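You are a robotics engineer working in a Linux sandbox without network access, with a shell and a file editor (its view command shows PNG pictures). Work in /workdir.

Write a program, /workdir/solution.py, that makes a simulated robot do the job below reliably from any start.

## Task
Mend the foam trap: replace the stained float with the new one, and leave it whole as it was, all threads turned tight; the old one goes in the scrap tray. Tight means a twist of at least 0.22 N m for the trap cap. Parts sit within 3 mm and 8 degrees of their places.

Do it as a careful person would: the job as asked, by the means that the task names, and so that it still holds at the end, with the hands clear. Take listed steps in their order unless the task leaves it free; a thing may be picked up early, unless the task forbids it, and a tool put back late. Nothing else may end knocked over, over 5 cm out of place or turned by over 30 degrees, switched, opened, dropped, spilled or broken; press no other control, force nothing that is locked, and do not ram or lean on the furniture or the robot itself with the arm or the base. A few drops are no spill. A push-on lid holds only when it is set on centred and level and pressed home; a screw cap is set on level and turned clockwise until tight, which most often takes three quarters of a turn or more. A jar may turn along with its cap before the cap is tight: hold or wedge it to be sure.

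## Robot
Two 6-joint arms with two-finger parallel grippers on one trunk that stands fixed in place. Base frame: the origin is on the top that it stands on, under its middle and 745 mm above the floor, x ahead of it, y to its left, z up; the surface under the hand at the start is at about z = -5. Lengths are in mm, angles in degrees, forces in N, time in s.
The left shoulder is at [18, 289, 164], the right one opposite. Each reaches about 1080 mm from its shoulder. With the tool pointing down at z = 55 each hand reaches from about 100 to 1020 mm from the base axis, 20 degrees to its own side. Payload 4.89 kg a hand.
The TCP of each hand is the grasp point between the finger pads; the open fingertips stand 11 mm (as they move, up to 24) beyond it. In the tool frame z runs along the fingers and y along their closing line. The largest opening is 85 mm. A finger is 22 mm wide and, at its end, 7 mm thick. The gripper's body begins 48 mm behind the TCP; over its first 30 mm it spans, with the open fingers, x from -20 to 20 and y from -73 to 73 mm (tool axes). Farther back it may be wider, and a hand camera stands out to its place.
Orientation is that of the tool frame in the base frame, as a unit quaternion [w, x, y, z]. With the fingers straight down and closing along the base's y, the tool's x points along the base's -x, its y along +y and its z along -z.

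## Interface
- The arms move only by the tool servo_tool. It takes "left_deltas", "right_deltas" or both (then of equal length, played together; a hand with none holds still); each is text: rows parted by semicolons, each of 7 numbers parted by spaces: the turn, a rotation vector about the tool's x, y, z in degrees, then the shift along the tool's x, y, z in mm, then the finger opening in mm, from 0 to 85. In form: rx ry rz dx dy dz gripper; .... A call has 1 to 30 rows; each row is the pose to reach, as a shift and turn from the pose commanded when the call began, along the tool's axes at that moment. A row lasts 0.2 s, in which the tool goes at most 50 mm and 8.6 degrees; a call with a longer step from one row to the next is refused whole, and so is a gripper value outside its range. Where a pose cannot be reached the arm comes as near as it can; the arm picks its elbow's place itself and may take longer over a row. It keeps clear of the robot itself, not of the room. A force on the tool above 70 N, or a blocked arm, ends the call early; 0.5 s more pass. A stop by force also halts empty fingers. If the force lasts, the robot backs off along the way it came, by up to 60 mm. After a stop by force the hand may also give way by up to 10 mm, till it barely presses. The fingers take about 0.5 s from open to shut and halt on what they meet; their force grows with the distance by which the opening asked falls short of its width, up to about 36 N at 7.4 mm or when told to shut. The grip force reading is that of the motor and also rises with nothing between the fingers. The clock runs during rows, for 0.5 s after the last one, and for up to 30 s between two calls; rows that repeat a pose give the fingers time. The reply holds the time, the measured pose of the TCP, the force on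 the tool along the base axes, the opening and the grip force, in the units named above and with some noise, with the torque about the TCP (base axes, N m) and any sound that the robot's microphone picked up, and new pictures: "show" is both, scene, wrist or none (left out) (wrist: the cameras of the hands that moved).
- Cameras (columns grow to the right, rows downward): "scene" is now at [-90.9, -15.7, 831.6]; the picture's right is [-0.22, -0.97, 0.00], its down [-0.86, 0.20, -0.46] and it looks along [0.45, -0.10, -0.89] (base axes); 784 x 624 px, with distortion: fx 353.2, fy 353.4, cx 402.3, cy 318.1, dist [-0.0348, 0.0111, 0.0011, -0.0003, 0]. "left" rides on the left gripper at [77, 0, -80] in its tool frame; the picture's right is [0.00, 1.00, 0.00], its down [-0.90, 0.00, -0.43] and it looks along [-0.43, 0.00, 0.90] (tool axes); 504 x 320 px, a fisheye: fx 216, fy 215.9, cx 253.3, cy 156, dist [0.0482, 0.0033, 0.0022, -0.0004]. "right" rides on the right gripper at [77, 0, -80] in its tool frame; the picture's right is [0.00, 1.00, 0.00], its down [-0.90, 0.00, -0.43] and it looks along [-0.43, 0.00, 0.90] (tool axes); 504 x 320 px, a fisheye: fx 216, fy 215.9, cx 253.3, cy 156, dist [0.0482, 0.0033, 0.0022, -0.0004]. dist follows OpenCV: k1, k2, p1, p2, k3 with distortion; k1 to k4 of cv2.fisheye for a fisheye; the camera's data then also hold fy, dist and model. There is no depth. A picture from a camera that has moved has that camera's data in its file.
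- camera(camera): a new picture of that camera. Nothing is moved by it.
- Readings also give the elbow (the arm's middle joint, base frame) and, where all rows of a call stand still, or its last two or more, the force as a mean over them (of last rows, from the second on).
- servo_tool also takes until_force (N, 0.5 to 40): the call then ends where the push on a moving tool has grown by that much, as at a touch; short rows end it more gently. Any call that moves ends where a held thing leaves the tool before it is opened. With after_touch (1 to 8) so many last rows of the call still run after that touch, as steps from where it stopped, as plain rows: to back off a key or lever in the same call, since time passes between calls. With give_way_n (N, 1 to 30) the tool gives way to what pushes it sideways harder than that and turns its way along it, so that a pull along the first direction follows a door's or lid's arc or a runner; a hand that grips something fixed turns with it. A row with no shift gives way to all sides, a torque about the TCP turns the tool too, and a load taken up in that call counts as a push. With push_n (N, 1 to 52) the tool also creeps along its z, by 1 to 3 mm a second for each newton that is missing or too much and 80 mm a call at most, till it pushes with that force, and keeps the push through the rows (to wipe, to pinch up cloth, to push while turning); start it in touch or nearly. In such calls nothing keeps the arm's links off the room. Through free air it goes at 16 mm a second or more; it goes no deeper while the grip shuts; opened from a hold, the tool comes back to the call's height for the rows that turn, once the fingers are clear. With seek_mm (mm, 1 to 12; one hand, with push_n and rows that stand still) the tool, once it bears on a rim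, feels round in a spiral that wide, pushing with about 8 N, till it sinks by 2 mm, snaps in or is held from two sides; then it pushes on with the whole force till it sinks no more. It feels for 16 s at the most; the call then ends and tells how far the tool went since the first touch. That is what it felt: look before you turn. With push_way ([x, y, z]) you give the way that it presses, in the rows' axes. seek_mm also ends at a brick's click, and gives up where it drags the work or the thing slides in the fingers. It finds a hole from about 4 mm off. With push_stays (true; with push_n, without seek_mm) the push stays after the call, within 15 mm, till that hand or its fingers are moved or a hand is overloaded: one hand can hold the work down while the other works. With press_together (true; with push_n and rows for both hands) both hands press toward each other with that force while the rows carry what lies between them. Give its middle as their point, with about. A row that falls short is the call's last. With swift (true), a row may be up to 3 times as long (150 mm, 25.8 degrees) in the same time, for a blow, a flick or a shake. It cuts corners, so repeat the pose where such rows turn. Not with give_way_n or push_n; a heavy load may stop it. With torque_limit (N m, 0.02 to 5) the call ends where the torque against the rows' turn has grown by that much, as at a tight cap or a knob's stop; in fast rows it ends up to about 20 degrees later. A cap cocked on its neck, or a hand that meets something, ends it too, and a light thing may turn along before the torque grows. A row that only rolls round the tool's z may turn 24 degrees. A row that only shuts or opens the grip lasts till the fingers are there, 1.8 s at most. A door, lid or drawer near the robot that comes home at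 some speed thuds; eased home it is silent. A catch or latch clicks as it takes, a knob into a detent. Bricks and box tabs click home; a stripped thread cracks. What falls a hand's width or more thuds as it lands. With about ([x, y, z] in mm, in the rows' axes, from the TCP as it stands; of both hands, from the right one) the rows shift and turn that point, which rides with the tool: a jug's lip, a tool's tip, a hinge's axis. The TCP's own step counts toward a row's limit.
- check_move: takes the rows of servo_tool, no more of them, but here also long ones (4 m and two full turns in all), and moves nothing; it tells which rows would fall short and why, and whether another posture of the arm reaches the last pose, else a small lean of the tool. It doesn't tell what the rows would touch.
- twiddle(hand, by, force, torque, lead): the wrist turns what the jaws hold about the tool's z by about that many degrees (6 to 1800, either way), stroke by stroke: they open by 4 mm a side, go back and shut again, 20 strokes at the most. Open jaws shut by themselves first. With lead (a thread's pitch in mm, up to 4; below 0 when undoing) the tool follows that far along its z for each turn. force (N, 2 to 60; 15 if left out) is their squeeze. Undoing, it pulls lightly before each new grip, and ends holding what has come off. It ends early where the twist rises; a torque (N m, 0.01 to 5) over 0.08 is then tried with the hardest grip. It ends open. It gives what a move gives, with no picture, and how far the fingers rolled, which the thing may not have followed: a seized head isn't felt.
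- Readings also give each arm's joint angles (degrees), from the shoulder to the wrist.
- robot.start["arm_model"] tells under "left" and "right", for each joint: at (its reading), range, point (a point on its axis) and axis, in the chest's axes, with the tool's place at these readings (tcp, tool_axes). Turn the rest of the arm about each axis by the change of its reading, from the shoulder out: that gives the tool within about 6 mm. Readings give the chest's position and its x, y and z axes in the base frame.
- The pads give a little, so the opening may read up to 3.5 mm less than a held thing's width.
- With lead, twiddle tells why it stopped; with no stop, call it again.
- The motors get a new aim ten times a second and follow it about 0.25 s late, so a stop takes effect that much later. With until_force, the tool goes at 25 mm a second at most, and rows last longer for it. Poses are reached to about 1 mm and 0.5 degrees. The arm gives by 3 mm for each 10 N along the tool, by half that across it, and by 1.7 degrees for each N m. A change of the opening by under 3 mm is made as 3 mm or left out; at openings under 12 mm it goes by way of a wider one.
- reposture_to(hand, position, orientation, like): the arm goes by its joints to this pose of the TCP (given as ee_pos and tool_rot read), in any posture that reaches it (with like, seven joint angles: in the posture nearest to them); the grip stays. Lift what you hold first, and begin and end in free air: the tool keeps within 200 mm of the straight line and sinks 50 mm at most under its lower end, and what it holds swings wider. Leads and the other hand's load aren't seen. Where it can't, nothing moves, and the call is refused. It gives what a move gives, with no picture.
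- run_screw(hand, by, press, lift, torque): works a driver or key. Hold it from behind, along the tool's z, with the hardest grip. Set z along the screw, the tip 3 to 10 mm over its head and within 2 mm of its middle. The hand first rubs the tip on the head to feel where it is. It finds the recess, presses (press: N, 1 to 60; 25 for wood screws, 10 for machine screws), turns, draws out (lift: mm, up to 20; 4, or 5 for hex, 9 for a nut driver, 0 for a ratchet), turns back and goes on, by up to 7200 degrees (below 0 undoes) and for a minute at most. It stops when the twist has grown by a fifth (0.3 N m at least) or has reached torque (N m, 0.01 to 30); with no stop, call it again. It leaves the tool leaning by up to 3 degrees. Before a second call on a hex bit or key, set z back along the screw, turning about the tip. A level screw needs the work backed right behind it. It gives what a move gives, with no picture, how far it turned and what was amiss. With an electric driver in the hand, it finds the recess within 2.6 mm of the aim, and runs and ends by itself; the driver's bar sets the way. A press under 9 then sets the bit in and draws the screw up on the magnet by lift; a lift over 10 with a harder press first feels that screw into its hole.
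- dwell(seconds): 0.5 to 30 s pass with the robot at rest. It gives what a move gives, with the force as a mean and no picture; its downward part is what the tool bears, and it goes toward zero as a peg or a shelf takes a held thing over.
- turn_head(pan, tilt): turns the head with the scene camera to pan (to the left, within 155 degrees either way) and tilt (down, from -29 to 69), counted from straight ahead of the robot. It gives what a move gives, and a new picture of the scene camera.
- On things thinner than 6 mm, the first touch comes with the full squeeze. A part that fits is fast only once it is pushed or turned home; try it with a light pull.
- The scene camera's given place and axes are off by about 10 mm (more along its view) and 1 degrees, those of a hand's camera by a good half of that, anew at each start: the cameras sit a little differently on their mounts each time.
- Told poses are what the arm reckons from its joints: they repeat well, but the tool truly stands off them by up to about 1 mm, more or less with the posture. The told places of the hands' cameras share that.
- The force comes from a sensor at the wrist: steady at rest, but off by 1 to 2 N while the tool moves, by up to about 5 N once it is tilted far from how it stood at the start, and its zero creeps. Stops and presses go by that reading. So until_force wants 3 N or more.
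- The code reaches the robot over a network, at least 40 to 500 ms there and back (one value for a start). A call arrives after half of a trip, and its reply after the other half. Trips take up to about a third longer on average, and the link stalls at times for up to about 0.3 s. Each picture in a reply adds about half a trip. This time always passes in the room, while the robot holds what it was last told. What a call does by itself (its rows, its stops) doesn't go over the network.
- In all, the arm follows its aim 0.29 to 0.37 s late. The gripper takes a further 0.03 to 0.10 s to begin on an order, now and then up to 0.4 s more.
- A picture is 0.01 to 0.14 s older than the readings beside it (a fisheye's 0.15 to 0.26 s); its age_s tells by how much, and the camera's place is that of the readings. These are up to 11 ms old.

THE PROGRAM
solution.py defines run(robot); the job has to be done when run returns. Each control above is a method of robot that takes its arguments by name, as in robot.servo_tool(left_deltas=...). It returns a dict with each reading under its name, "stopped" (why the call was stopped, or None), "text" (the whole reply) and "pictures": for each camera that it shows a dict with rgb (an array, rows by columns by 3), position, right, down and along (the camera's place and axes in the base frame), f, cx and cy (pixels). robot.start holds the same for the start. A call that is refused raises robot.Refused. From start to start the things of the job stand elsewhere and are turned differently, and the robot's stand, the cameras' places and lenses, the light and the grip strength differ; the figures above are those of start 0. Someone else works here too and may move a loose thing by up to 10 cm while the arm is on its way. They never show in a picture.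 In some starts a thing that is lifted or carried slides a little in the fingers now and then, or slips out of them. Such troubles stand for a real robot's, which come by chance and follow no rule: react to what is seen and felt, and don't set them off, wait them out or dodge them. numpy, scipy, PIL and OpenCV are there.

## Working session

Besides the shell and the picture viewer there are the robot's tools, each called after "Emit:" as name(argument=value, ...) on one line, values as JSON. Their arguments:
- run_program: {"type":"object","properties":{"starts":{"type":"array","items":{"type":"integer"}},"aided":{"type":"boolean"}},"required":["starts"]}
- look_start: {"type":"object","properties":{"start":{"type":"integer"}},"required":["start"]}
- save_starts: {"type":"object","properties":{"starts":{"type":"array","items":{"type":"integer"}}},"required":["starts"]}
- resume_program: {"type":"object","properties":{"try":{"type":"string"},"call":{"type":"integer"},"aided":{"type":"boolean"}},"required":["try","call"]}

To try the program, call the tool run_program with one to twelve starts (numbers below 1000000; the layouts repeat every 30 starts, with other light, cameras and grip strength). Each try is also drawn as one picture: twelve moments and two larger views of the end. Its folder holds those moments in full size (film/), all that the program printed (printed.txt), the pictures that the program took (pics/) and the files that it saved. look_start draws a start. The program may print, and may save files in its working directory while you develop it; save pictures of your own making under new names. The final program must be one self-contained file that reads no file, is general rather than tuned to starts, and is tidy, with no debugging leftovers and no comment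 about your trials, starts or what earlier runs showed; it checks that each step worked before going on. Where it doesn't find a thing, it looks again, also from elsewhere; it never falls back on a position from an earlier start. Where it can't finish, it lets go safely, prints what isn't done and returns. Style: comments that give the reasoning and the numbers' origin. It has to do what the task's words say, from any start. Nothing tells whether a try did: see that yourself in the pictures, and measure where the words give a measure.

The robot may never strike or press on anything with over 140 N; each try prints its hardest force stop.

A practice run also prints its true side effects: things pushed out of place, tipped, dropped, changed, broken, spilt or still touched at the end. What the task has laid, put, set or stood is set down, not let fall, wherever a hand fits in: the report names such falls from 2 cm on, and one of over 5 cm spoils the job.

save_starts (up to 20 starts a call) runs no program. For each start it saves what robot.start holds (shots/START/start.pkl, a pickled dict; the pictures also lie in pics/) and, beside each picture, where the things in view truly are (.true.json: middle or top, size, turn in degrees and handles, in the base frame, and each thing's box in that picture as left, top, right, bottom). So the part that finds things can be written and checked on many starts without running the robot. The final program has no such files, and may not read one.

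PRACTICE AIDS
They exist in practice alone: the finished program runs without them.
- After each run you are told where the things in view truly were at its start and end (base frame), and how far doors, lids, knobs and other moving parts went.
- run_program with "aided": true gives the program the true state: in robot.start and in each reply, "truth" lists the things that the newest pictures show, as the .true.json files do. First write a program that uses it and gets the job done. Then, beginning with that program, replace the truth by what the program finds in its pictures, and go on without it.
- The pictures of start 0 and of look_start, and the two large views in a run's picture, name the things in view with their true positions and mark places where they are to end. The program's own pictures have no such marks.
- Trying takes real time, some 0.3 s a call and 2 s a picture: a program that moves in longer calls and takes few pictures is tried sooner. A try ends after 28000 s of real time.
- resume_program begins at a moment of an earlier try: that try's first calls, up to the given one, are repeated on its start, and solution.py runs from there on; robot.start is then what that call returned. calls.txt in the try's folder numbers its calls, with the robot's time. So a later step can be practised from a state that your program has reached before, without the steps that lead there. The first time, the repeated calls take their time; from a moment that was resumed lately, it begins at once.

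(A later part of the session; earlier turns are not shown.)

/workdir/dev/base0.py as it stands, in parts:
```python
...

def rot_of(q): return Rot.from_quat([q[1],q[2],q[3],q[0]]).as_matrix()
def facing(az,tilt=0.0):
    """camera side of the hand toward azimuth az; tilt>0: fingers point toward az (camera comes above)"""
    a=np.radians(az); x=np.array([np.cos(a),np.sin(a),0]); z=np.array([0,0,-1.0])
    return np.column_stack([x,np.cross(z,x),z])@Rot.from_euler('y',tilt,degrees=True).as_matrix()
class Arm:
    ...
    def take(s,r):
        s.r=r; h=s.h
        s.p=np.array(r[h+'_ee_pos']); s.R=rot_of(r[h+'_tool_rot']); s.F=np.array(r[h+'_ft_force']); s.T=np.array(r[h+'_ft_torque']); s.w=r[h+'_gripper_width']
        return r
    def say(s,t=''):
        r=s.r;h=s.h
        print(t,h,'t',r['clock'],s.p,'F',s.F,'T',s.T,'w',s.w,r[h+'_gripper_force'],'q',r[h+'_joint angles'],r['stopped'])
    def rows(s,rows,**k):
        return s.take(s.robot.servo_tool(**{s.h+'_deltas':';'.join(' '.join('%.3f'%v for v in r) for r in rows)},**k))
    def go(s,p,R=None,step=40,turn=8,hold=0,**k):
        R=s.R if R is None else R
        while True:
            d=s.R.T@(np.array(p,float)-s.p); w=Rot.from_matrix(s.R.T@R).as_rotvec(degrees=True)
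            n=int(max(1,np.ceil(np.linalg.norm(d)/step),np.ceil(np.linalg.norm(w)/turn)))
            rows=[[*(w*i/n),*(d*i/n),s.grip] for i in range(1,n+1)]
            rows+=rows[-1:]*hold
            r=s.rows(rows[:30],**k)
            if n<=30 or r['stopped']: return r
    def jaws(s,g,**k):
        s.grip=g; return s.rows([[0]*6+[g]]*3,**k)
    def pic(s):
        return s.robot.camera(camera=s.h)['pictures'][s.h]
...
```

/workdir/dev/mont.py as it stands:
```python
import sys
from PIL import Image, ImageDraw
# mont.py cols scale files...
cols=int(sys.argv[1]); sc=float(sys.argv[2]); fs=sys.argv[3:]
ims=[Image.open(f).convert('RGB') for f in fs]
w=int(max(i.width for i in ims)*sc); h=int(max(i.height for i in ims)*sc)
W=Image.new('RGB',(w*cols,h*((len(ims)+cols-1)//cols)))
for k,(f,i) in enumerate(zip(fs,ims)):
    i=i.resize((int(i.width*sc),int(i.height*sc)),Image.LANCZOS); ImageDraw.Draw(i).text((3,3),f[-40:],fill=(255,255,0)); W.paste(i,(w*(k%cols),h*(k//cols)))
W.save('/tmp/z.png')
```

View /tmp/z.png

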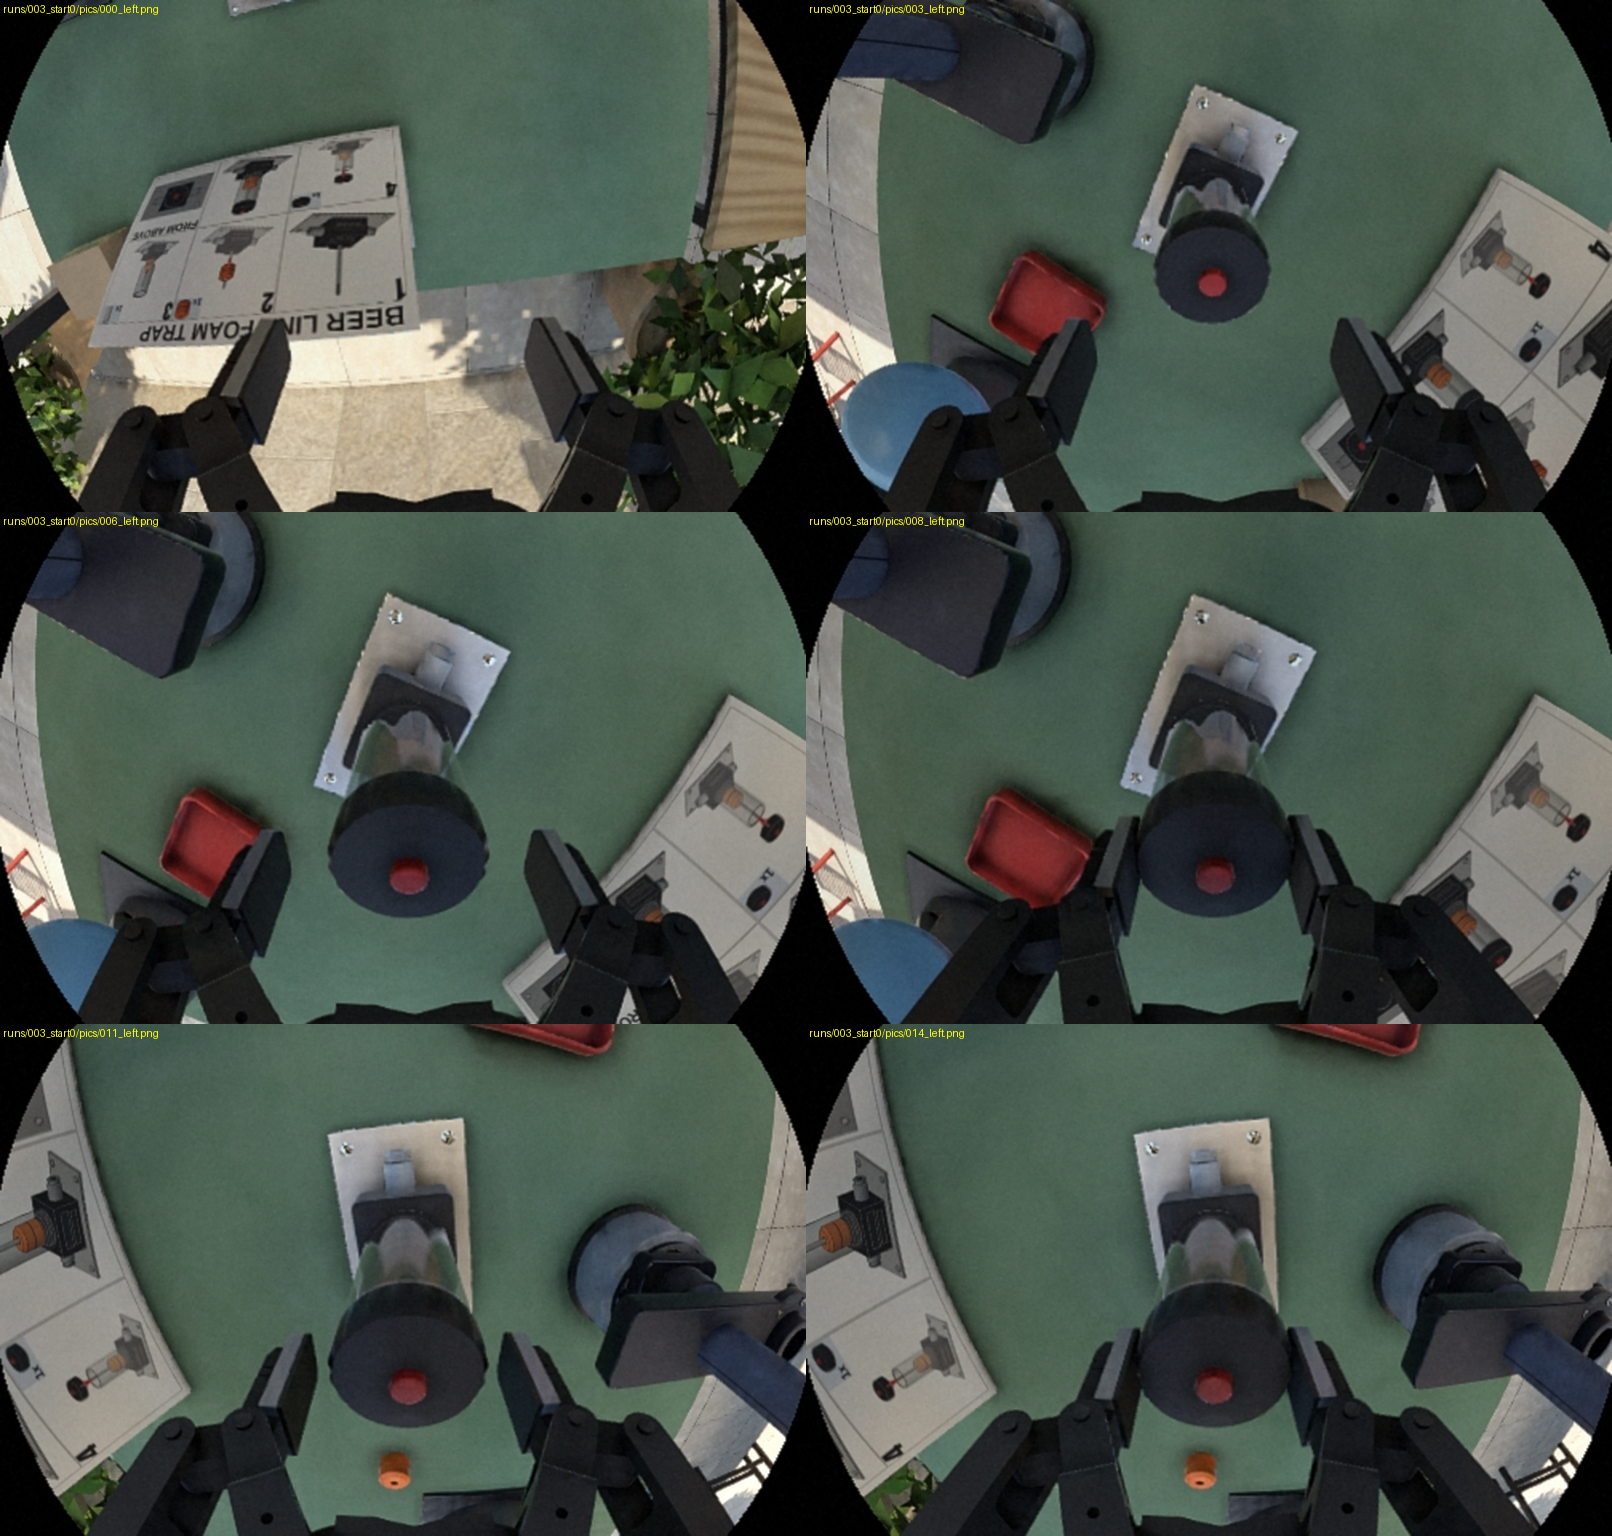

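```bash
cd /workdir; cat >> dev/base0.py <<'E'
def extra(r):
    print({k:v for k,v in r.items() if not k.startswith(('left_','right_','chest','head')) and k not in('text','truth','pictures')})
def tr(robot,*names):
    r=robot.camera(camera='scene')
    for t in r['truth']:
        if t['name'] in names: print('  TRUE',t)
Z=np.array([0,0,1.0])
E
cat dev/base0.py > solution.py; cat >> solution.py <<'E'
def run(robot):
    L=Arm(robot,'left'); Rr=Arm(robot,'right')
    ax=np.array([184,-26,-5.])
    for i in range(3):
        r=L.take(robot.twiddle(hand='left',by=-1500,force=30,lead=-1.5)); extra(r); L.say()
        if L.w<60: break
    L.pic()
    L.grip=0
    L.go(L.p+20*Z,step=4,until_force=10); L.say('lift')
    L.go(L.p+60*Z,step=10,until_force=10); L.say('lift'); L.pic()
    tr(robot,'trap cap','sight tube')
    L.go(L.p,facing(200));L.go(L.p,facing(120)); L.say(); L.pic()
    # side views with the other hand
    Rr.go([330,-230,330],facing(-55,-30)); Rr.say()
    Rr.go(ax+[60,-85,200],facing(-55,-65),hold=2); Rr.say(); Rr.pic()
    Rr.go(ax+[40,-57,150],facing(-55,-65),hold=2); Rr.say(); Rr.pic()
E
```

```text
(no output)
```

Emit:
resume_program(try="runs/003_start0", call=9, aided=true)

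```text
start 0: the program ran to its end; ended at 154 s after 14 calls; force stops 0; side effects: trap lid is still touched; picture: runs/004_start0/film.png
truly, at the start (base frame, mm): new float middle [195.0, 242.0, 11.0], turned -46.0 degrees; sight tube middle [184.0, -26.0, 80.0], turned -83.0 degrees; trap cap middle [184.0, -26.0, 134.0], turned -83.0 degrees; stained float middle [184.0, -26.0, 60.0], turned -83.0 degrees; scrap tray top [99.0, -216.0, -1.0], turned -98.0 degrees; leaflet middle [538.0, -47.0, 127.0], turned -82.0 degrees; beer line spares box middle [645.0, -446.0, 40.0], turned -76.0 degrees
truly, at the end (base frame, mm): new float middle [195.0, 242.0, 11.0], turned -46.0 degrees; sight tube middle [184.0, -26.0, 80.0], turned -83.0 degrees; trap cap middle [184.0, -26.0, 224.0], turned 61.0 degrees; stained float middle [184.0, -26.0, 60.0], turned -83.0 degrees; scrap tray top [99.0, -216.0, -1.0], turned -98.0 degrees; scrap tray middle [99.0, -216.0, 6.0], turned -98.0 degrees; leaflet middle [538.0, -47.0, 127.0], turned -82.0 degrees
{'stopped': 'it has come off its thread and is still held', 'clock': 135.1, 'fingers rolled': -541.0, 'strokes': 6}
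 left t 135.1 [183.7 -25.8 158. ] F [-0.4  0.3 -1.3] T [-0.04 -0.05 -0.01] w 54.0 35.7 q [58.0, -0.2, 0.0, 119.1, 119.4, 90.5, 150.6] it has come off its thread and is still held
lift left t 137.0 [183.6 -25.7 177.7] F [-1.1 -0.1 -1.3] T [ 0.01 -0.15 -0.02] w 54.0 35.6 q [58.0, -1.6, 0.0, 117.3, 116.2, 90.5, 150.6] None
lift left t 140.1 [183.4 -25.4 238.2] F [-0.2 -0.4 -1.5] T [ 0.07 -0.02 -0.01] w 54.0 35.8 q [58.0, -4.8, 0.0, 110.8, 106.5, 90.5, 150.6] None
  TRUE {'name': 'sight tube', 'centre': [184.0, -26.0, 80.0], 'size': [52.0, 52.0, 90.0], 'yaw': -83.0, 'tilt': 0, 'foot_top_z': [35.0, 125.0]}
  TRUE {'name': 'trap cap', 'centre': [183.0, -25.0, 224.0], 'size': [54.0, 54.0, 29.0], 'yaw': -146.0, 'tilt': 1, 'foot_top_z': [209.0, 240.0]}
 left t 146.0 [183.9 -25.8 238.4] F [ 0.2  0.4 -0.9] T [-0.05  0.06 -0.02] w 54.0 35.7 q [57.6, -4.6, 0.0, 110.5, 105.9, 90.0, -2.6] None
 right t 150.1 [ 330.3 -230.2  330.4] F [-0.4  0.2  0.5] T [-0.06 -0.04  0.  ] w 85.2 0.0 q [-7.5, -22.0, 0.0, 109.4, 65.9, 68.2, -136.6] None
 right t 152.2 [ 243.9 -111.6  194.2] F [-2.4  1.   1.6] T [-0.26 -0.22 -0.18] w 85.2 0.0 q [-0.9, -12.1, 0.0, 133.6, 70.1, 42.9, -149.5] None
 right t 153.9 [224.3 -82.7 144.9] F [-2.5  0.7  1.3] T [-0.21 -0.21 -0.21] w 85.2 0.0 q [4.6, -7.5, 0.0, 139.9, 85.3, 38.7, -144.0] None
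```

```bash
cd /workdir; ls runs/004_start0/pics/*png; python3 dev/mont.py 2 1.6 $(ls runs/004_start0/pics/*left.png | tail -1) $(ls runs/004_start0/pics/*right.png | tail -2)
```

```text
runs/004_start0/pics/012_left.png
runs/004_start0/pics/015_left.png
runs/004_start0/pics/018_left.png
runs/004_start0/pics/019_scene.png
runs/004_start0/pics/022_left.png
runs/004_start0/pics/026_right.png
runs/004_start0/pics/028_right.png
```

View /tmp/z.png

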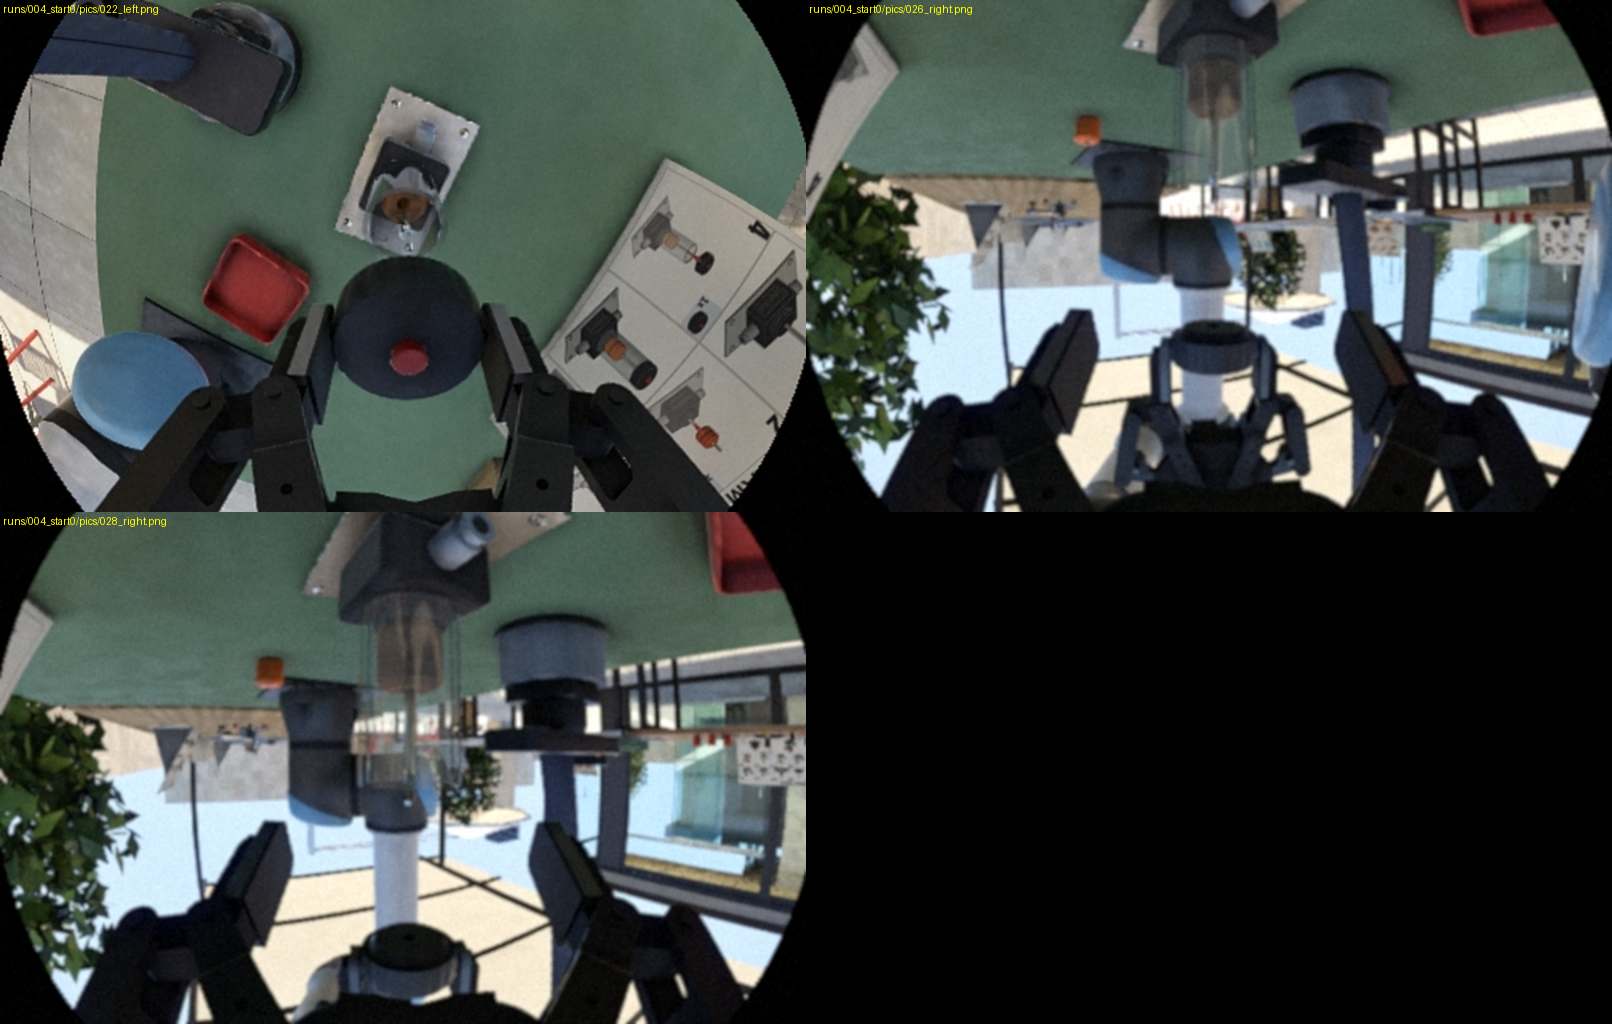

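View /workdir/runs/004_start0/film.png

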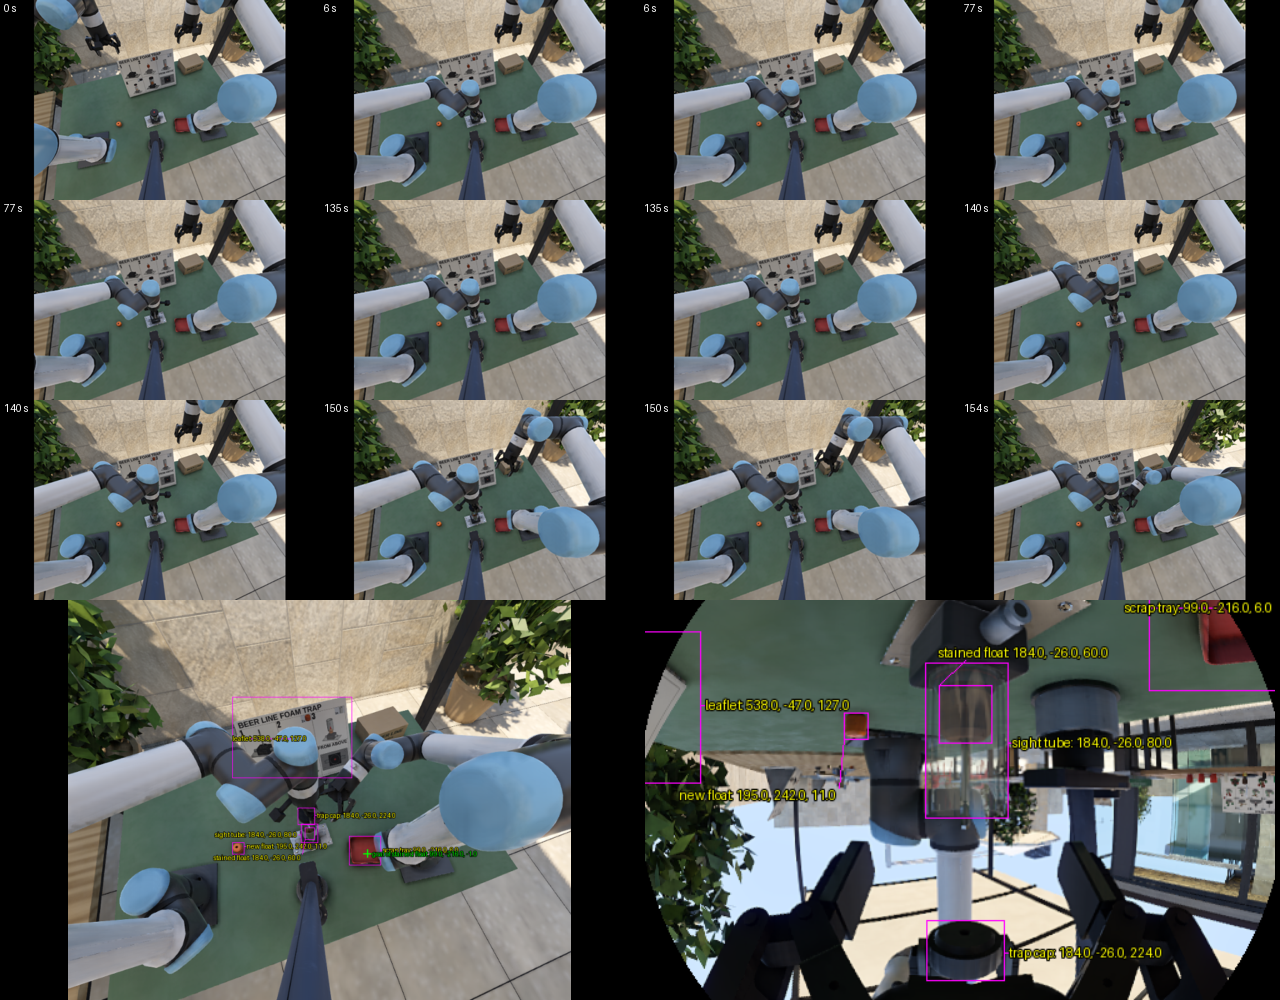

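```bash
cd /workdir; cat runs/004_start0/calls.txt | tail -16 | tr '\n' ';'
cat dev/base0.py > solution.py; cat >> solution.py <<'E'
def run(robot):
    L=Arm(robot,'left'); Rr=Arm(robot,'right')
    ax=np.array([184,-26,-5.]); L.grip=0
    Rr.go(ax+[60,-85,200],facing(-55,-65))
    Rr.go([330,-230,330],facing(-55,-30))
    capat=np.array([300,100,-5.]); tubeat=np.array([180,130,-5.])
    L.go(capat+240*Z); L.go(capat+45*Z); L.go(capat+15*Z,step=2,until_force=4); L.say('cap down'); tr(robot,'trap cap')
    L.jaws(85); L.pic(); L.go(capat+90*Z,hold=2); L.pic(); L.go(capat+220*Z); tr(robot,'trap cap')
    L.go(ax+220*Z); L.go(ax+170*Z,hold=2); L.pic(); L.go(ax+120*Z,hold=2); L.pic(); L.say(); L.jaws(0); L.say('tube')
    L.go(ax+135*Z,step=2,until_force=20); L.say('tube up')
    L.go(ax+240*Z,step=10); L.say('tube up'); L.pic()
    L.go(tubeat+240*Z); L.go(tubeat+95*Z); L.go(tubeat+70*Z,step=2,until_force=4); L.say('tube down'); 
    L.jaws(85); L.pic(); L.go(tubeat+140*Z,hold=2); L.pic(); L.go(tubeat+220*Z); tr(robot,'sight tube')
    L.go(ax+220*Z); L.go(ax+160*Z,hold=2); L.pic();  L.go(ax+110*Z,hold=2); L.pic()
    L.jaws(45)
    L.go(ax+70*Z,step=2,until_force=4); L.say('palm'); L.pic()
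    Rr.go(ax+[60,-85,200],facing(-55,-65))
    Rr.go(ax+[60,-85,150],facing(-55,-65),hold=2); Rr.say(); Rr.pic()
    L.go(ax+260*Z)
    Rr.go(ax+[20,-28,150],facing(-55,-60),hold=2); Rr.say(); Rr.pic()
E
```

```text
8 77.3 s twiddle;9 77.4 s camera;10 135.1 s twiddle;11 135.2 s camera;12 137.0 s servo_tool;13 140.1 s servo_tool;14 140.2 s camera;15 140.3 s camera;16 143.1 s servo_tool;17 146.0 s servo_tool;18 146.1 s camera;19 150.1 s servo_tool;20 152.2 s servo_tool;21 152.3 s camera;22 153.9 s servo_tool;23 153.9 s camera;
```

Emit:
resume_program(try="runs/004_start0", call=23, aided=true)

```text
start 0: the program ran to its end; ended at 207 s after 44 calls; force stops 0; side effects: none; picture: runs/005_start0/film.png
truly, at the start (base frame, mm): new float middle [195.0, 242.0, 11.0], turned -46.0 degrees; sight tube middle [184.0, -26.0, 80.0], turned -83.0 degrees; trap cap middle [184.0, -26.0, 134.0], turned -83.0 degrees; stained float middle [184.0, -26.0, 60.0], turned -83.0 degrees; scrap tray top [99.0, -216.0, -1.0], turned -98.0 degrees; leaflet middle [538.0, -47.0, 127.0], turned -82.0 degrees; beer line spares box middle [645.0, -446.0, 40.0], turned -76.0 degrees
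truly, at the end (base frame, mm): new float middle [195.0, 242.0, 11.0], turned -46.0 degrees; sight tube middle [180.0, 130.0, 40.0], turned -83.0 degrees; trap cap middle [301.0, 100.0, 9.0], turned 61.0 degrees; stained float middle [184.0, -26.0, 60.0], turned -83.0 degrees; scrap tray top [99.0, -216.0, -1.0], turned -98.0 degrees; scrap tray middle [99.0, -216.0, 6.0], turned -98.0 degrees; leaflet middle [538.0, -47.0, 127.0], turned -82.0 degrees
cap down left t 163.2 [300.1 100.3  23.4] F [-0.4  0.1  0.4] T [-0.02 -0.08  0.02] w 54.0 35.3 q [33.6, 7.0, 0.0, 137.8, 144.7, 90.1, -26.6] stopped in row 11 (left hand): the force on the tool changed by as much as was asked; the commanded pose now lies on the row's line, as far along as the tool got
  TRUE {'name': 'trap cap', 'centre': [301.0, 100.0, 9.0], 'size': [54.0, 54.0, 29.0], 'yaw': 61.0, 'tilt': 1, 'foot_top_z': [-6.0, 24.0]}
  TRUE {'name': 'trap cap', 'centre': [301.0, 100.0, 9.0], 'size': [54.0, 54.0, 29.0], 'yaw': 61.0, 'tilt': 0, 'foot_top_z': [-5.0, 24.0]}
 left t 173.2 [183.6 -26.4 115.3] F [ 0.2 -0.2 -0.3] T [0.02 0.04 0.01] w 84.8 0.1 q [57.7, 3.6, 0.0, 122.4, 125.8, 90.1, -2.5] None
tube left t 175.0 [183.6 -26.4 115.5] F [ 0.1 -0.4 -0.4] T [0.04 0.01 0.01] w 52.5 36.0 q [57.8, 3.6, 0.0, 122.3, 125.8, 90.1, -2.5] None
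tube up left t 177.4 [183.9 -26.4 129.2] F [-0.9  0.2 -1.3] T [-0.02 -0.11  0.01] w 52.5 36.0 q [57.7, 2.4, 0.0, 121.2, 123.5, 90.1, -2.5] None
tube up left t 180.3 [183.8 -25.7 235.6] F [-0.5  0.  -1.7] T [ 0.01 -0.05 -0.01] w 52.5 35.6 q [57.7, -4.4, 0.0, 110.7, 106.1, 90.1, -2.6] None
tube down left t 186.1 [180.3 129.8  75.6] F [0.6 0.  0.3] T [-0.06  0.05  0.02] w 52.5 35.3 q [42.3, -15.4, 0.0, 146.1, 130.7, 90.1, -17.9] stopped in row 10 (left hand): the force on the tool changed by as much as was asked; the commanded pose now lies on the row's line, as far along as the tool got
  TRUE {'name': 'sight tube', 'centre': [180.0, 130.0, 40.0], 'size': [52.0, 52.0, 90.0], 'yaw': -83.0, 'tilt': 0, 'foot_top_z': [-5.0, 85.0]}
palm left t 200.1 [183.9 -25.5  86.1] F [-0.9  0.  -0.2] T [ 0.02 -0.11  0.02] w 45.2 0.1 q [57.6, 6.5, 0.0, 124.7, 131.1, 90.1, -2.6] stopped in row 12 (left hand): the force on the tool changed by as much as was asked; the commanded pose now lies on the row's line, as far along as the tool got
 right t 203.5 [ 243.8 -110.8  144.9] F [-2.4  1.2  1.7] T [-0.29 -0.24 -0.17] w 85.2 0.1 q [-0.9, -6.3, 0.0, 138.1, 80.1, 42.6, -150.2] None
 right t 206.9 [204.5 -54.2 144.2] F [-2.1  0.6  0.8] T [-0.17 -0.19 -0.16] w 85.2 0.1 q [12.2, -10.4, 0.0, 142.1, 98.1, 37.1, -129.9] None
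```

```bash
cd /workdir; python3 dev/mont.py 3 1.3 $(ls runs/005_start0/pics/*left.png | tail -n +2) $(ls runs/005_start0/pics/*right.png | tail -2)
```

```text
(no output)
```

View /tmp/z.png

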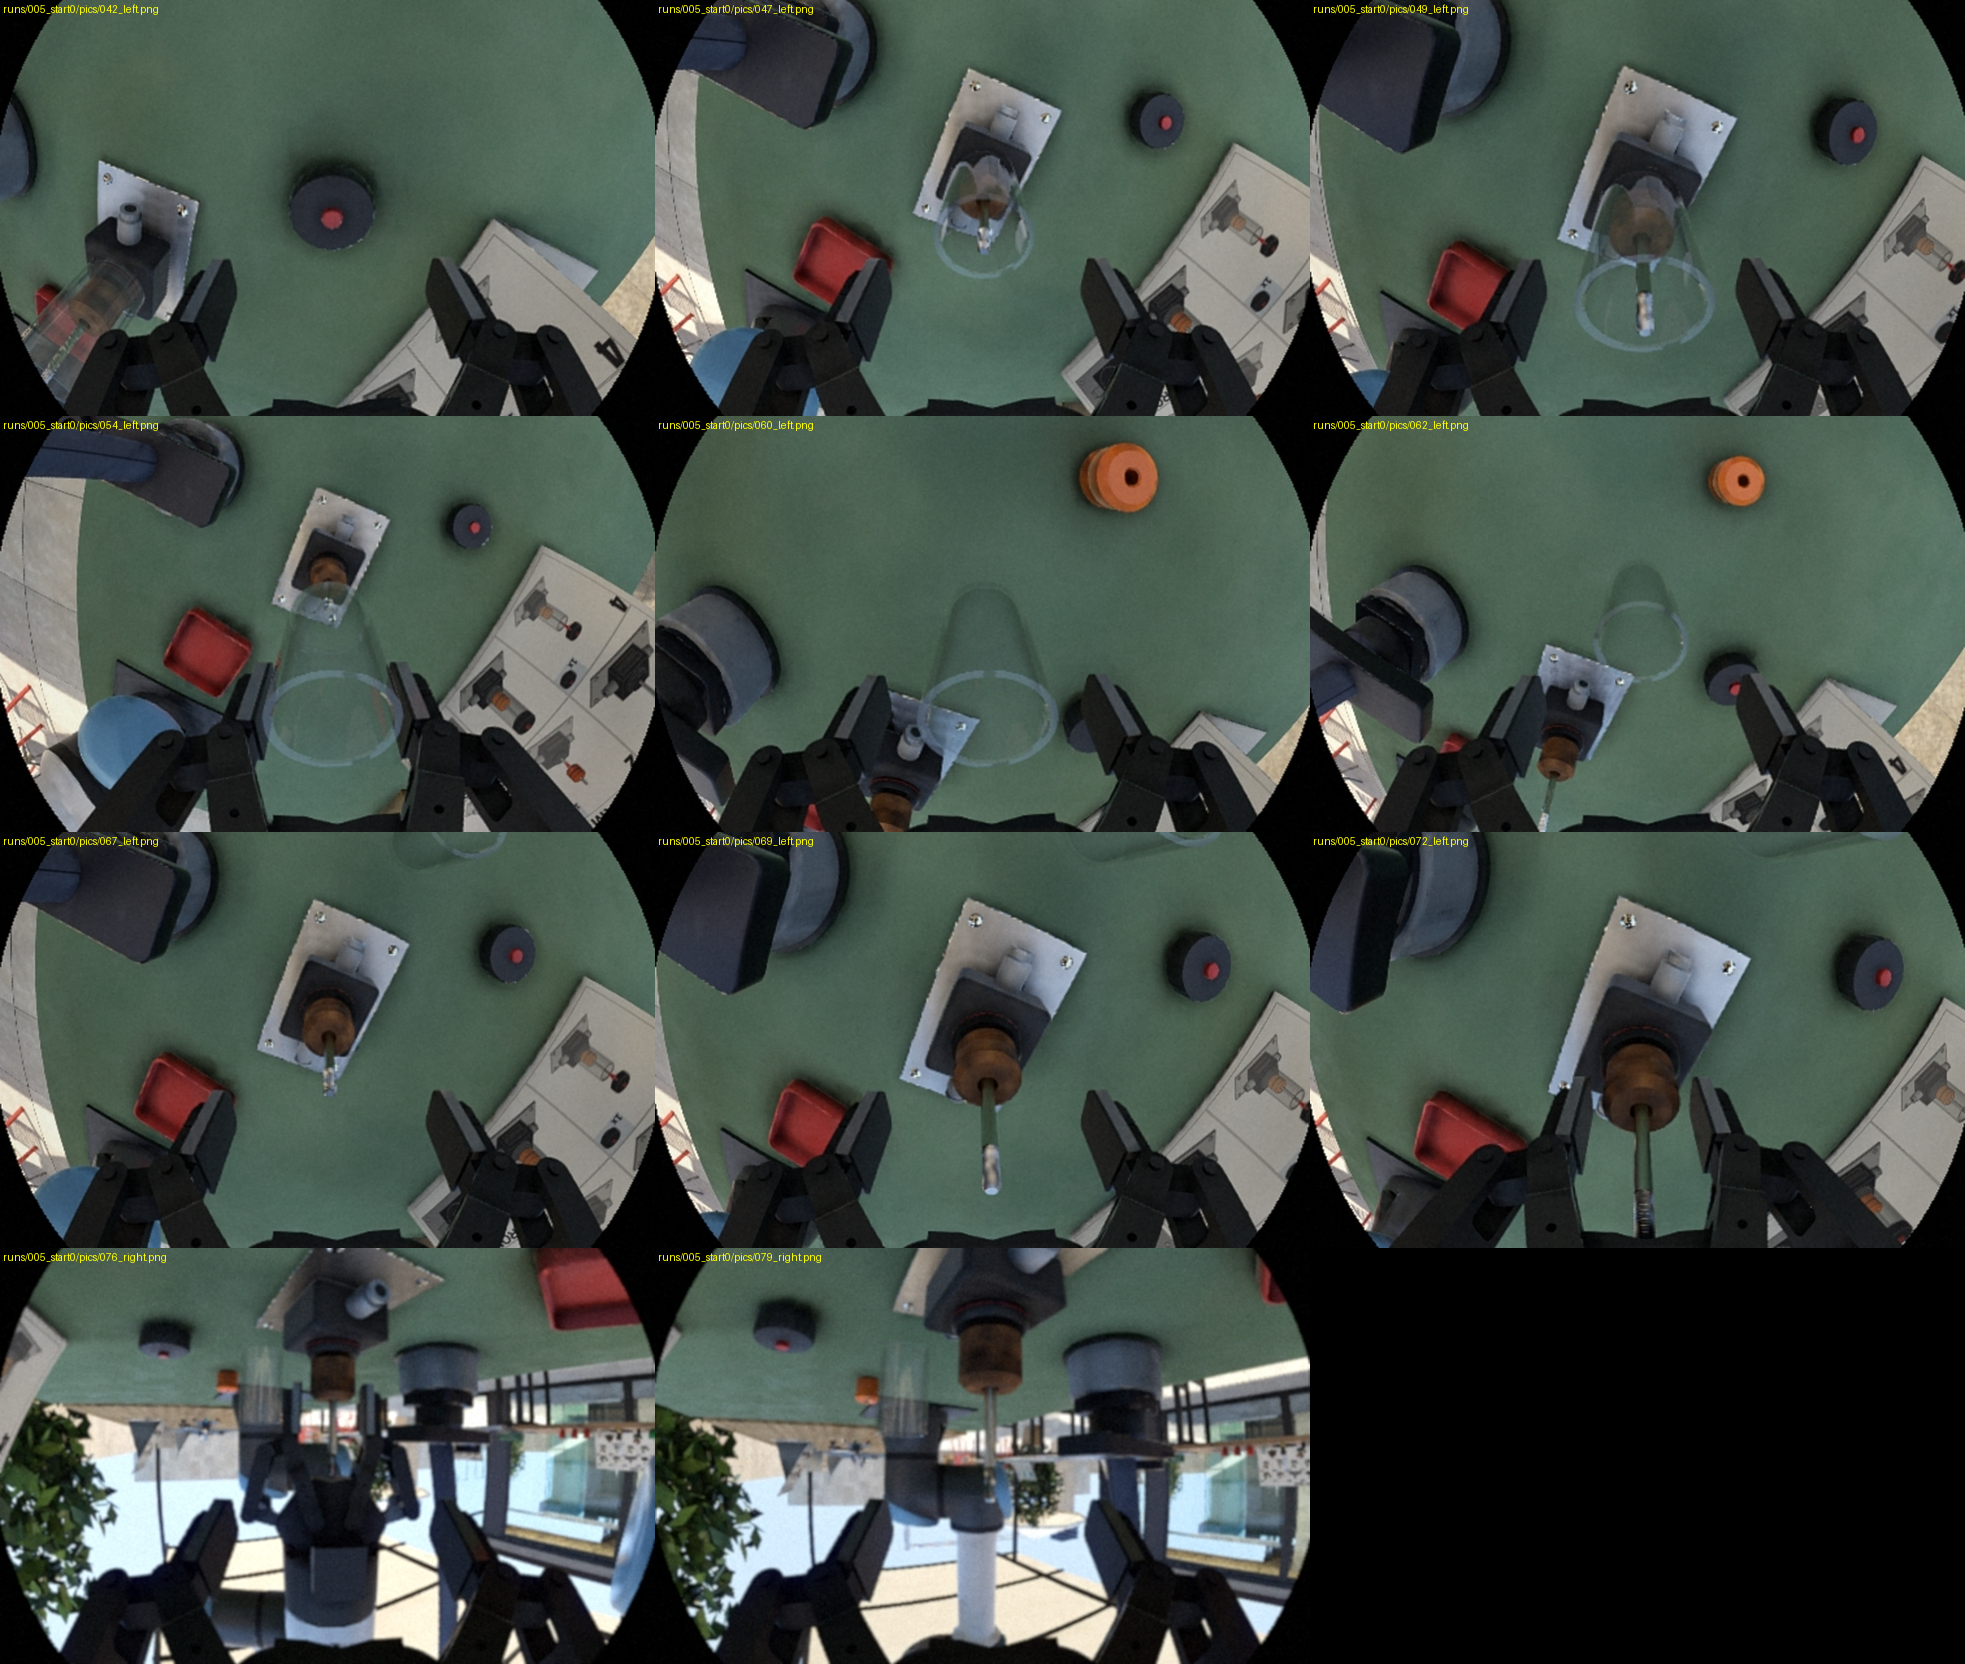

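```bash
cd /workdir; tail -1 runs/005_start0/calls.txt
cat dev/base0.py > solution.py; cat >> solution.py <<'E'
def run(robot):
    L=Arm(robot,'left'); Rr=Arm(robot,'right')
    ax=np.array([184,-26,-5.]); L.grip=50
    capat=np.array([300.1,100.3,-5.]); tubeat=np.array([180.3,129.8,-5.]); tray=np.array([99,-216,-5.]); nf=np.array([195,242,-5.])
    Rr.go(ax+[60,-85,200],facing(-55,-65))
    Rr.go([330,-230,330],facing(-55,-30))
    Rr.go([480,-500,400],facing(180)); Rr.say()
    F=facing(120)
    def fine(p):
        L.go(p,F,hold=1); L.go(p,F,hold=1); print('   err',L.p-p)
    L.go(ax+150*Z,F); fine(ax+93*Z); L.jaws(0); L.say('old'); L.pic()
    L.go(ax+200*Z,step=10); L.pic(); tr(robot,'stained float')
    L.go(tray+200*Z); L.go(tray+60*Z); L.go(tray+35*Z,step=2,until_force=4); L.say('in tray'); L.jaws(50); L.go(tray+200*Z)
    L.go(ax+200*Z); L.go(ax+110*Z,hold=2); L.pic(); L.go(ax+200*Z)
    L.go(nf+200*Z); L.say('over nf'); fine(nf+44*Z); L.say(); L.pic(); L.jaws(0); L.say('new'); L.go(nf+200*Z); L.go(ax+200*Z,hold=2); L.pic()
    for off in [0,1,2,3,4]:
        fine(ax+[0,off,188]); L.go(ax+[0,off,170],step=1.5,until_force=4); L.say('off %d'%off); L.go(L.p*[1,1,0]+185*Z,step=5)
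    fine(ax+[0,4,186]); r=L.rows([[0]*7]*3,push_n=8,seek_mm=6); L.say('seek'); extra(r); tr(robot,'new float')
    L.go(ax+195*Z,step=5); fine(ax+188*Z); L.go(ax+105*Z,step=5,until_force=6); L.say(); L.go(ax+88*Z,step=2,until_force=4); L.say('seated'); L.jaws(50); L.pic(); L.go(ax+240*Z); tr(robot,'new float')
    L.grip=75; L.go(tubeat+240*Z); fine(tubeat+80.5*Z); L.jaws(0); L.go(tubeat+240*Z); L.go(ax+240*Z); L.go(ax+145*Z,step=10)
    for off in [0,1,2,3]:
        fine(ax+[0,off,135]); L.go(ax+[0,off,115],step=1.5,until_force=10); L.say('tube off %d'%off); L.go(L.p*[1,1,0]+135*Z,step=5)
    fine(ax+135*Z); L.go(ax+115*Z,step=1.5,until_force=20); L.say('tube home'); L.jaws(75); L.go(ax+240*Z); tr(robot,'sight tube')
    L.go(capat+240*Z); fine(capat+28.5*Z); L.jaws(0); L.go(capat+200*Z); L.go(ax+200*Z)
    for off in [0,1,2,3]:
        fine(ax+[0,off,172]); L.go(ax+[0,off,150],step=1.5,until_force=6); L.say('cap off %d'%off); L.go(L.p*[1,1,0]+170*Z,step=5,until_force=10); L.say()
    fine(ax+172*Z); L.go(ax+150*Z,step=1.5,until_force=6); L.say('cap on'); L.pic(); tr(robot,'trap cap')
    for i in range(4):
        r=L.take(robot.twiddle(hand='left',by=1800,force=30,lead=1.5,torque=0.4)); extra(r); L.say(); tr(robot,'trap cap')
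        if r['stopped']: break
    L.jaws(85); L.go(L.p+60*Z); L.pic()
E
```

```text
67 206.9 s camera
```

Emit:
resume_program(try="runs/005_start0", call=67, aided=true)

```text
start 0: the program did not end by itself; ended at 25263 s after 21814 calls; force stops 0; side effects: trap float old is still touched; picture: runs/006_start0/film.png
truly, at the start (base frame, mm): new float middle [195.0, 242.0, 11.0], turned -46.0 degrees; sight tube middle [184.0, -26.0, 80.0], turned -83.0 degrees; trap cap middle [184.0, -26.0, 134.0], turned -83.0 degrees; stained float middle [184.0, -26.0, 60.0], turned -83.0 degrees; scrap tray top [99.0, -216.0, -1.0], turned -98.0 degrees; leaflet middle [538.0, -47.0, 127.0], turned -82.0 degrees; beer line spares box middle [645.0, -446.0, 40.0], turned -76.0 degrees
truly, at the end (base frame, mm): new float middle [195.0, 242.0, 11.0], turned -46.0 degrees; sight tube middle [180.0, 130.0, 40.0], turned -83.0 degrees; trap cap middle [301.0, 100.0, 9.0], turned 61.0 degrees; stained float middle [121.0, -169.0, 152.0], turned -75.0 degrees; scrap tray top [99.0, -216.0, -1.0], turned -98.0 degrees; scrap tray middle [99.0, -216.0, 6.0], turned -98.0 degrees; beer line spares box middle [645.0, -446.0, 40.0], turned -76.0 degrees; leaflet middle [538.0, -47.0, 127.0], turned -82.0 degrees
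 right t 214.0 [ 480.9 -499.7  400.6] F [ 0.   0.1 -0.5] T [-0.04  0.    0.  ] w 85.2 0.1 q [-29.0, -11.0, 0.0, 92.0, 81.1, 90.0, -28.9] None
   err [ 0.  -0.1 -0.4]
old left t 219.4 [183.5 -26.1  87.7] F [ 0.1 -0.1 -0.7] T [0.01 0.02 0.01] w 33.5 35.9 q [57.7, 6.4, 0.0, 124.5, 130.7, 90.1, -2.5] None
  TRUE {'name': 'stained float', 'centre': [184.0, -26.0, 168.0], 'size': [34.0, 34.0, 33.0], 'yaw': -83.0, 'tilt': 0, 'foot_top_z': [151.0, 184.0]}
```

```bash
cd /workdir; sed -n '76,88p' runs/006_start0/calls.txt; ls runs/006_start0/film runs/006_start0/pics; cat runs/006_start0/printed.txt | cut -c1-200; python3 -c "
from PIL import Image
Image.open('runs/006_start0/film.png').crop((0,600,1280,1000)).save('/tmp/z.png')"
```

```text
76 222.5 s servo_tool
77 222.5 s camera
78 222.6 s camera
79 224.4 s servo_tool
80 225.4 s servo_tool
81 226.5 s servo_tool
82 227.7 s servo_tool
83 228.8 s servo_tool
84 229.9 s servo_tool
85 231.1 s servo_tool
86 232.2 s servo_tool
87 233.4 s servo_tool
88 234.5 s servo_tool
runs/006_start0/film:
00_154s.png
01_358s.png
02_1250s.png
03_2324s.png
04_4309s.png
05_6501s.png
06_8847s.png
07_10864s.png
08_14784s.png
09_18153s.png
10_23463s.png
11_25263s.png

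runs/006_start0/pics:
082_right.json
082_right.png
091_left.json
091_left.png
093_left.json
093_left.png
094_scene.json
094_scene.png
 right t 214.0 [ 480.9 -499.7  400.6] F [ 0.   0.1 -0.5] T [-0.04  0.    0.  ] w 85.2 0.1 q [-29.0, -11.0, 0.0, 92.0, 81.1, 90.0, -28.9] None
   err [ 0.  -0.1 -0.4]
old left t 219.4 [183.5 -26.1  87.7] F [ 0.1 -0.1 -0.7] T [0.01 0.02 0.01] w 33.5 35.9 q [57.7, 6.4, 0.0, 124.5, 130.7, 90.1, -2.5] None
  TRUE {'name': 'stained float', 'centre': [184.0, -26.0, 168.0], 'size': [34.0, 34.0, 33.0], 'yaw': -83.0, 'tilt': 0, 'foot_top_z': [151.0, 184.0]}
```

View /tmp/z.png

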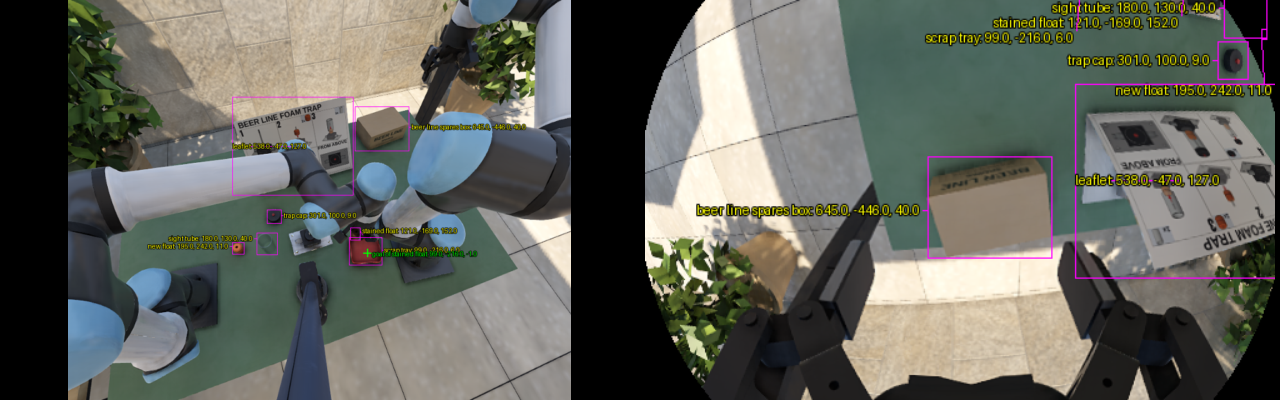

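```bash
cd /workdir; python3 - <<'E'
s=open('dev/base0.py').read()
s=s.replace("        while True:\n","        for _ in range(4):\n")
s=s.replace("if n<=30 or r['stopped']: return r","if n<=30 or r['stopped']: break\n        return r")
s=s.replace("    def rows(s,rows,**k):\n","    def rows(s,rows,**k):\n        CALLS[0]+=1\n        if CALLS[0]>600: raise SystemError('watchdog')\n")
s=s.replace("def rot_of","CALLS=[0]\ndef rot_of",1)
open('dev/base0.py','w').write(s)
E
cat dev/base0.py > solution.py; cat >> solution.py <<'E'
def run(robot):
    L=Arm(robot,'left'); Rr=Arm(robot,'right')
    def chk(A,poses):
        rows=[[*Rot.from_matrix(A.R.T@R).as_rotvec(degrees=True),*(A.R.T@(np.array(p)-A.p)),50] for p,R in poses]
        return robot.check_move(**{A.h+'_deltas':';'.join(' '.join('%.2f'%v for v in r) for r in rows)})
    Rr.go([480,-500,400],facing(180))
    L.go([250,0,250],facing(120))
    r=chk(L,[([99,-216,250],facing(120)),([99,-216,40],facing(120))]); print({k:v for k,v in r.items() if k not in('truth','pictures')})
    r=chk(L,[([250,-100,250],facing(120))]); print({k:v for k,v in r.items() if k not in('truth','pictures')})
    r=chk(L,[([50,0,250],facing(120))]); print(r['text'])
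    r=chk(L,[([104,90,250],facing(120)),([104,90,30],facing(120))]); print(r['text'])
    for th in [-30,-60,-90,-120]:
        Q=Rot.from_euler('z',th,degrees=True).as_matrix()
        Rr.go(np.array([60,-420,0])+Q@[330,138,420],facing(180+th)); Rr.say()
        if th<=-90:
            for t in [(99,-216),(180,-295),(117,-228),(202,-267),(282,-250),(250,-330)]:
                print(th,t,[ (az,chk(L,[([250,0,250],facing(az)),([*t,250],facing(az)),([*t,35],facing(az))])['text'][:14]) for az in (30,75,120,165,210)])
    for pan in (-70,-140,140,70): robot.turn_head(pan=pan,tilt=35)
E
```

```text
(no output)
```

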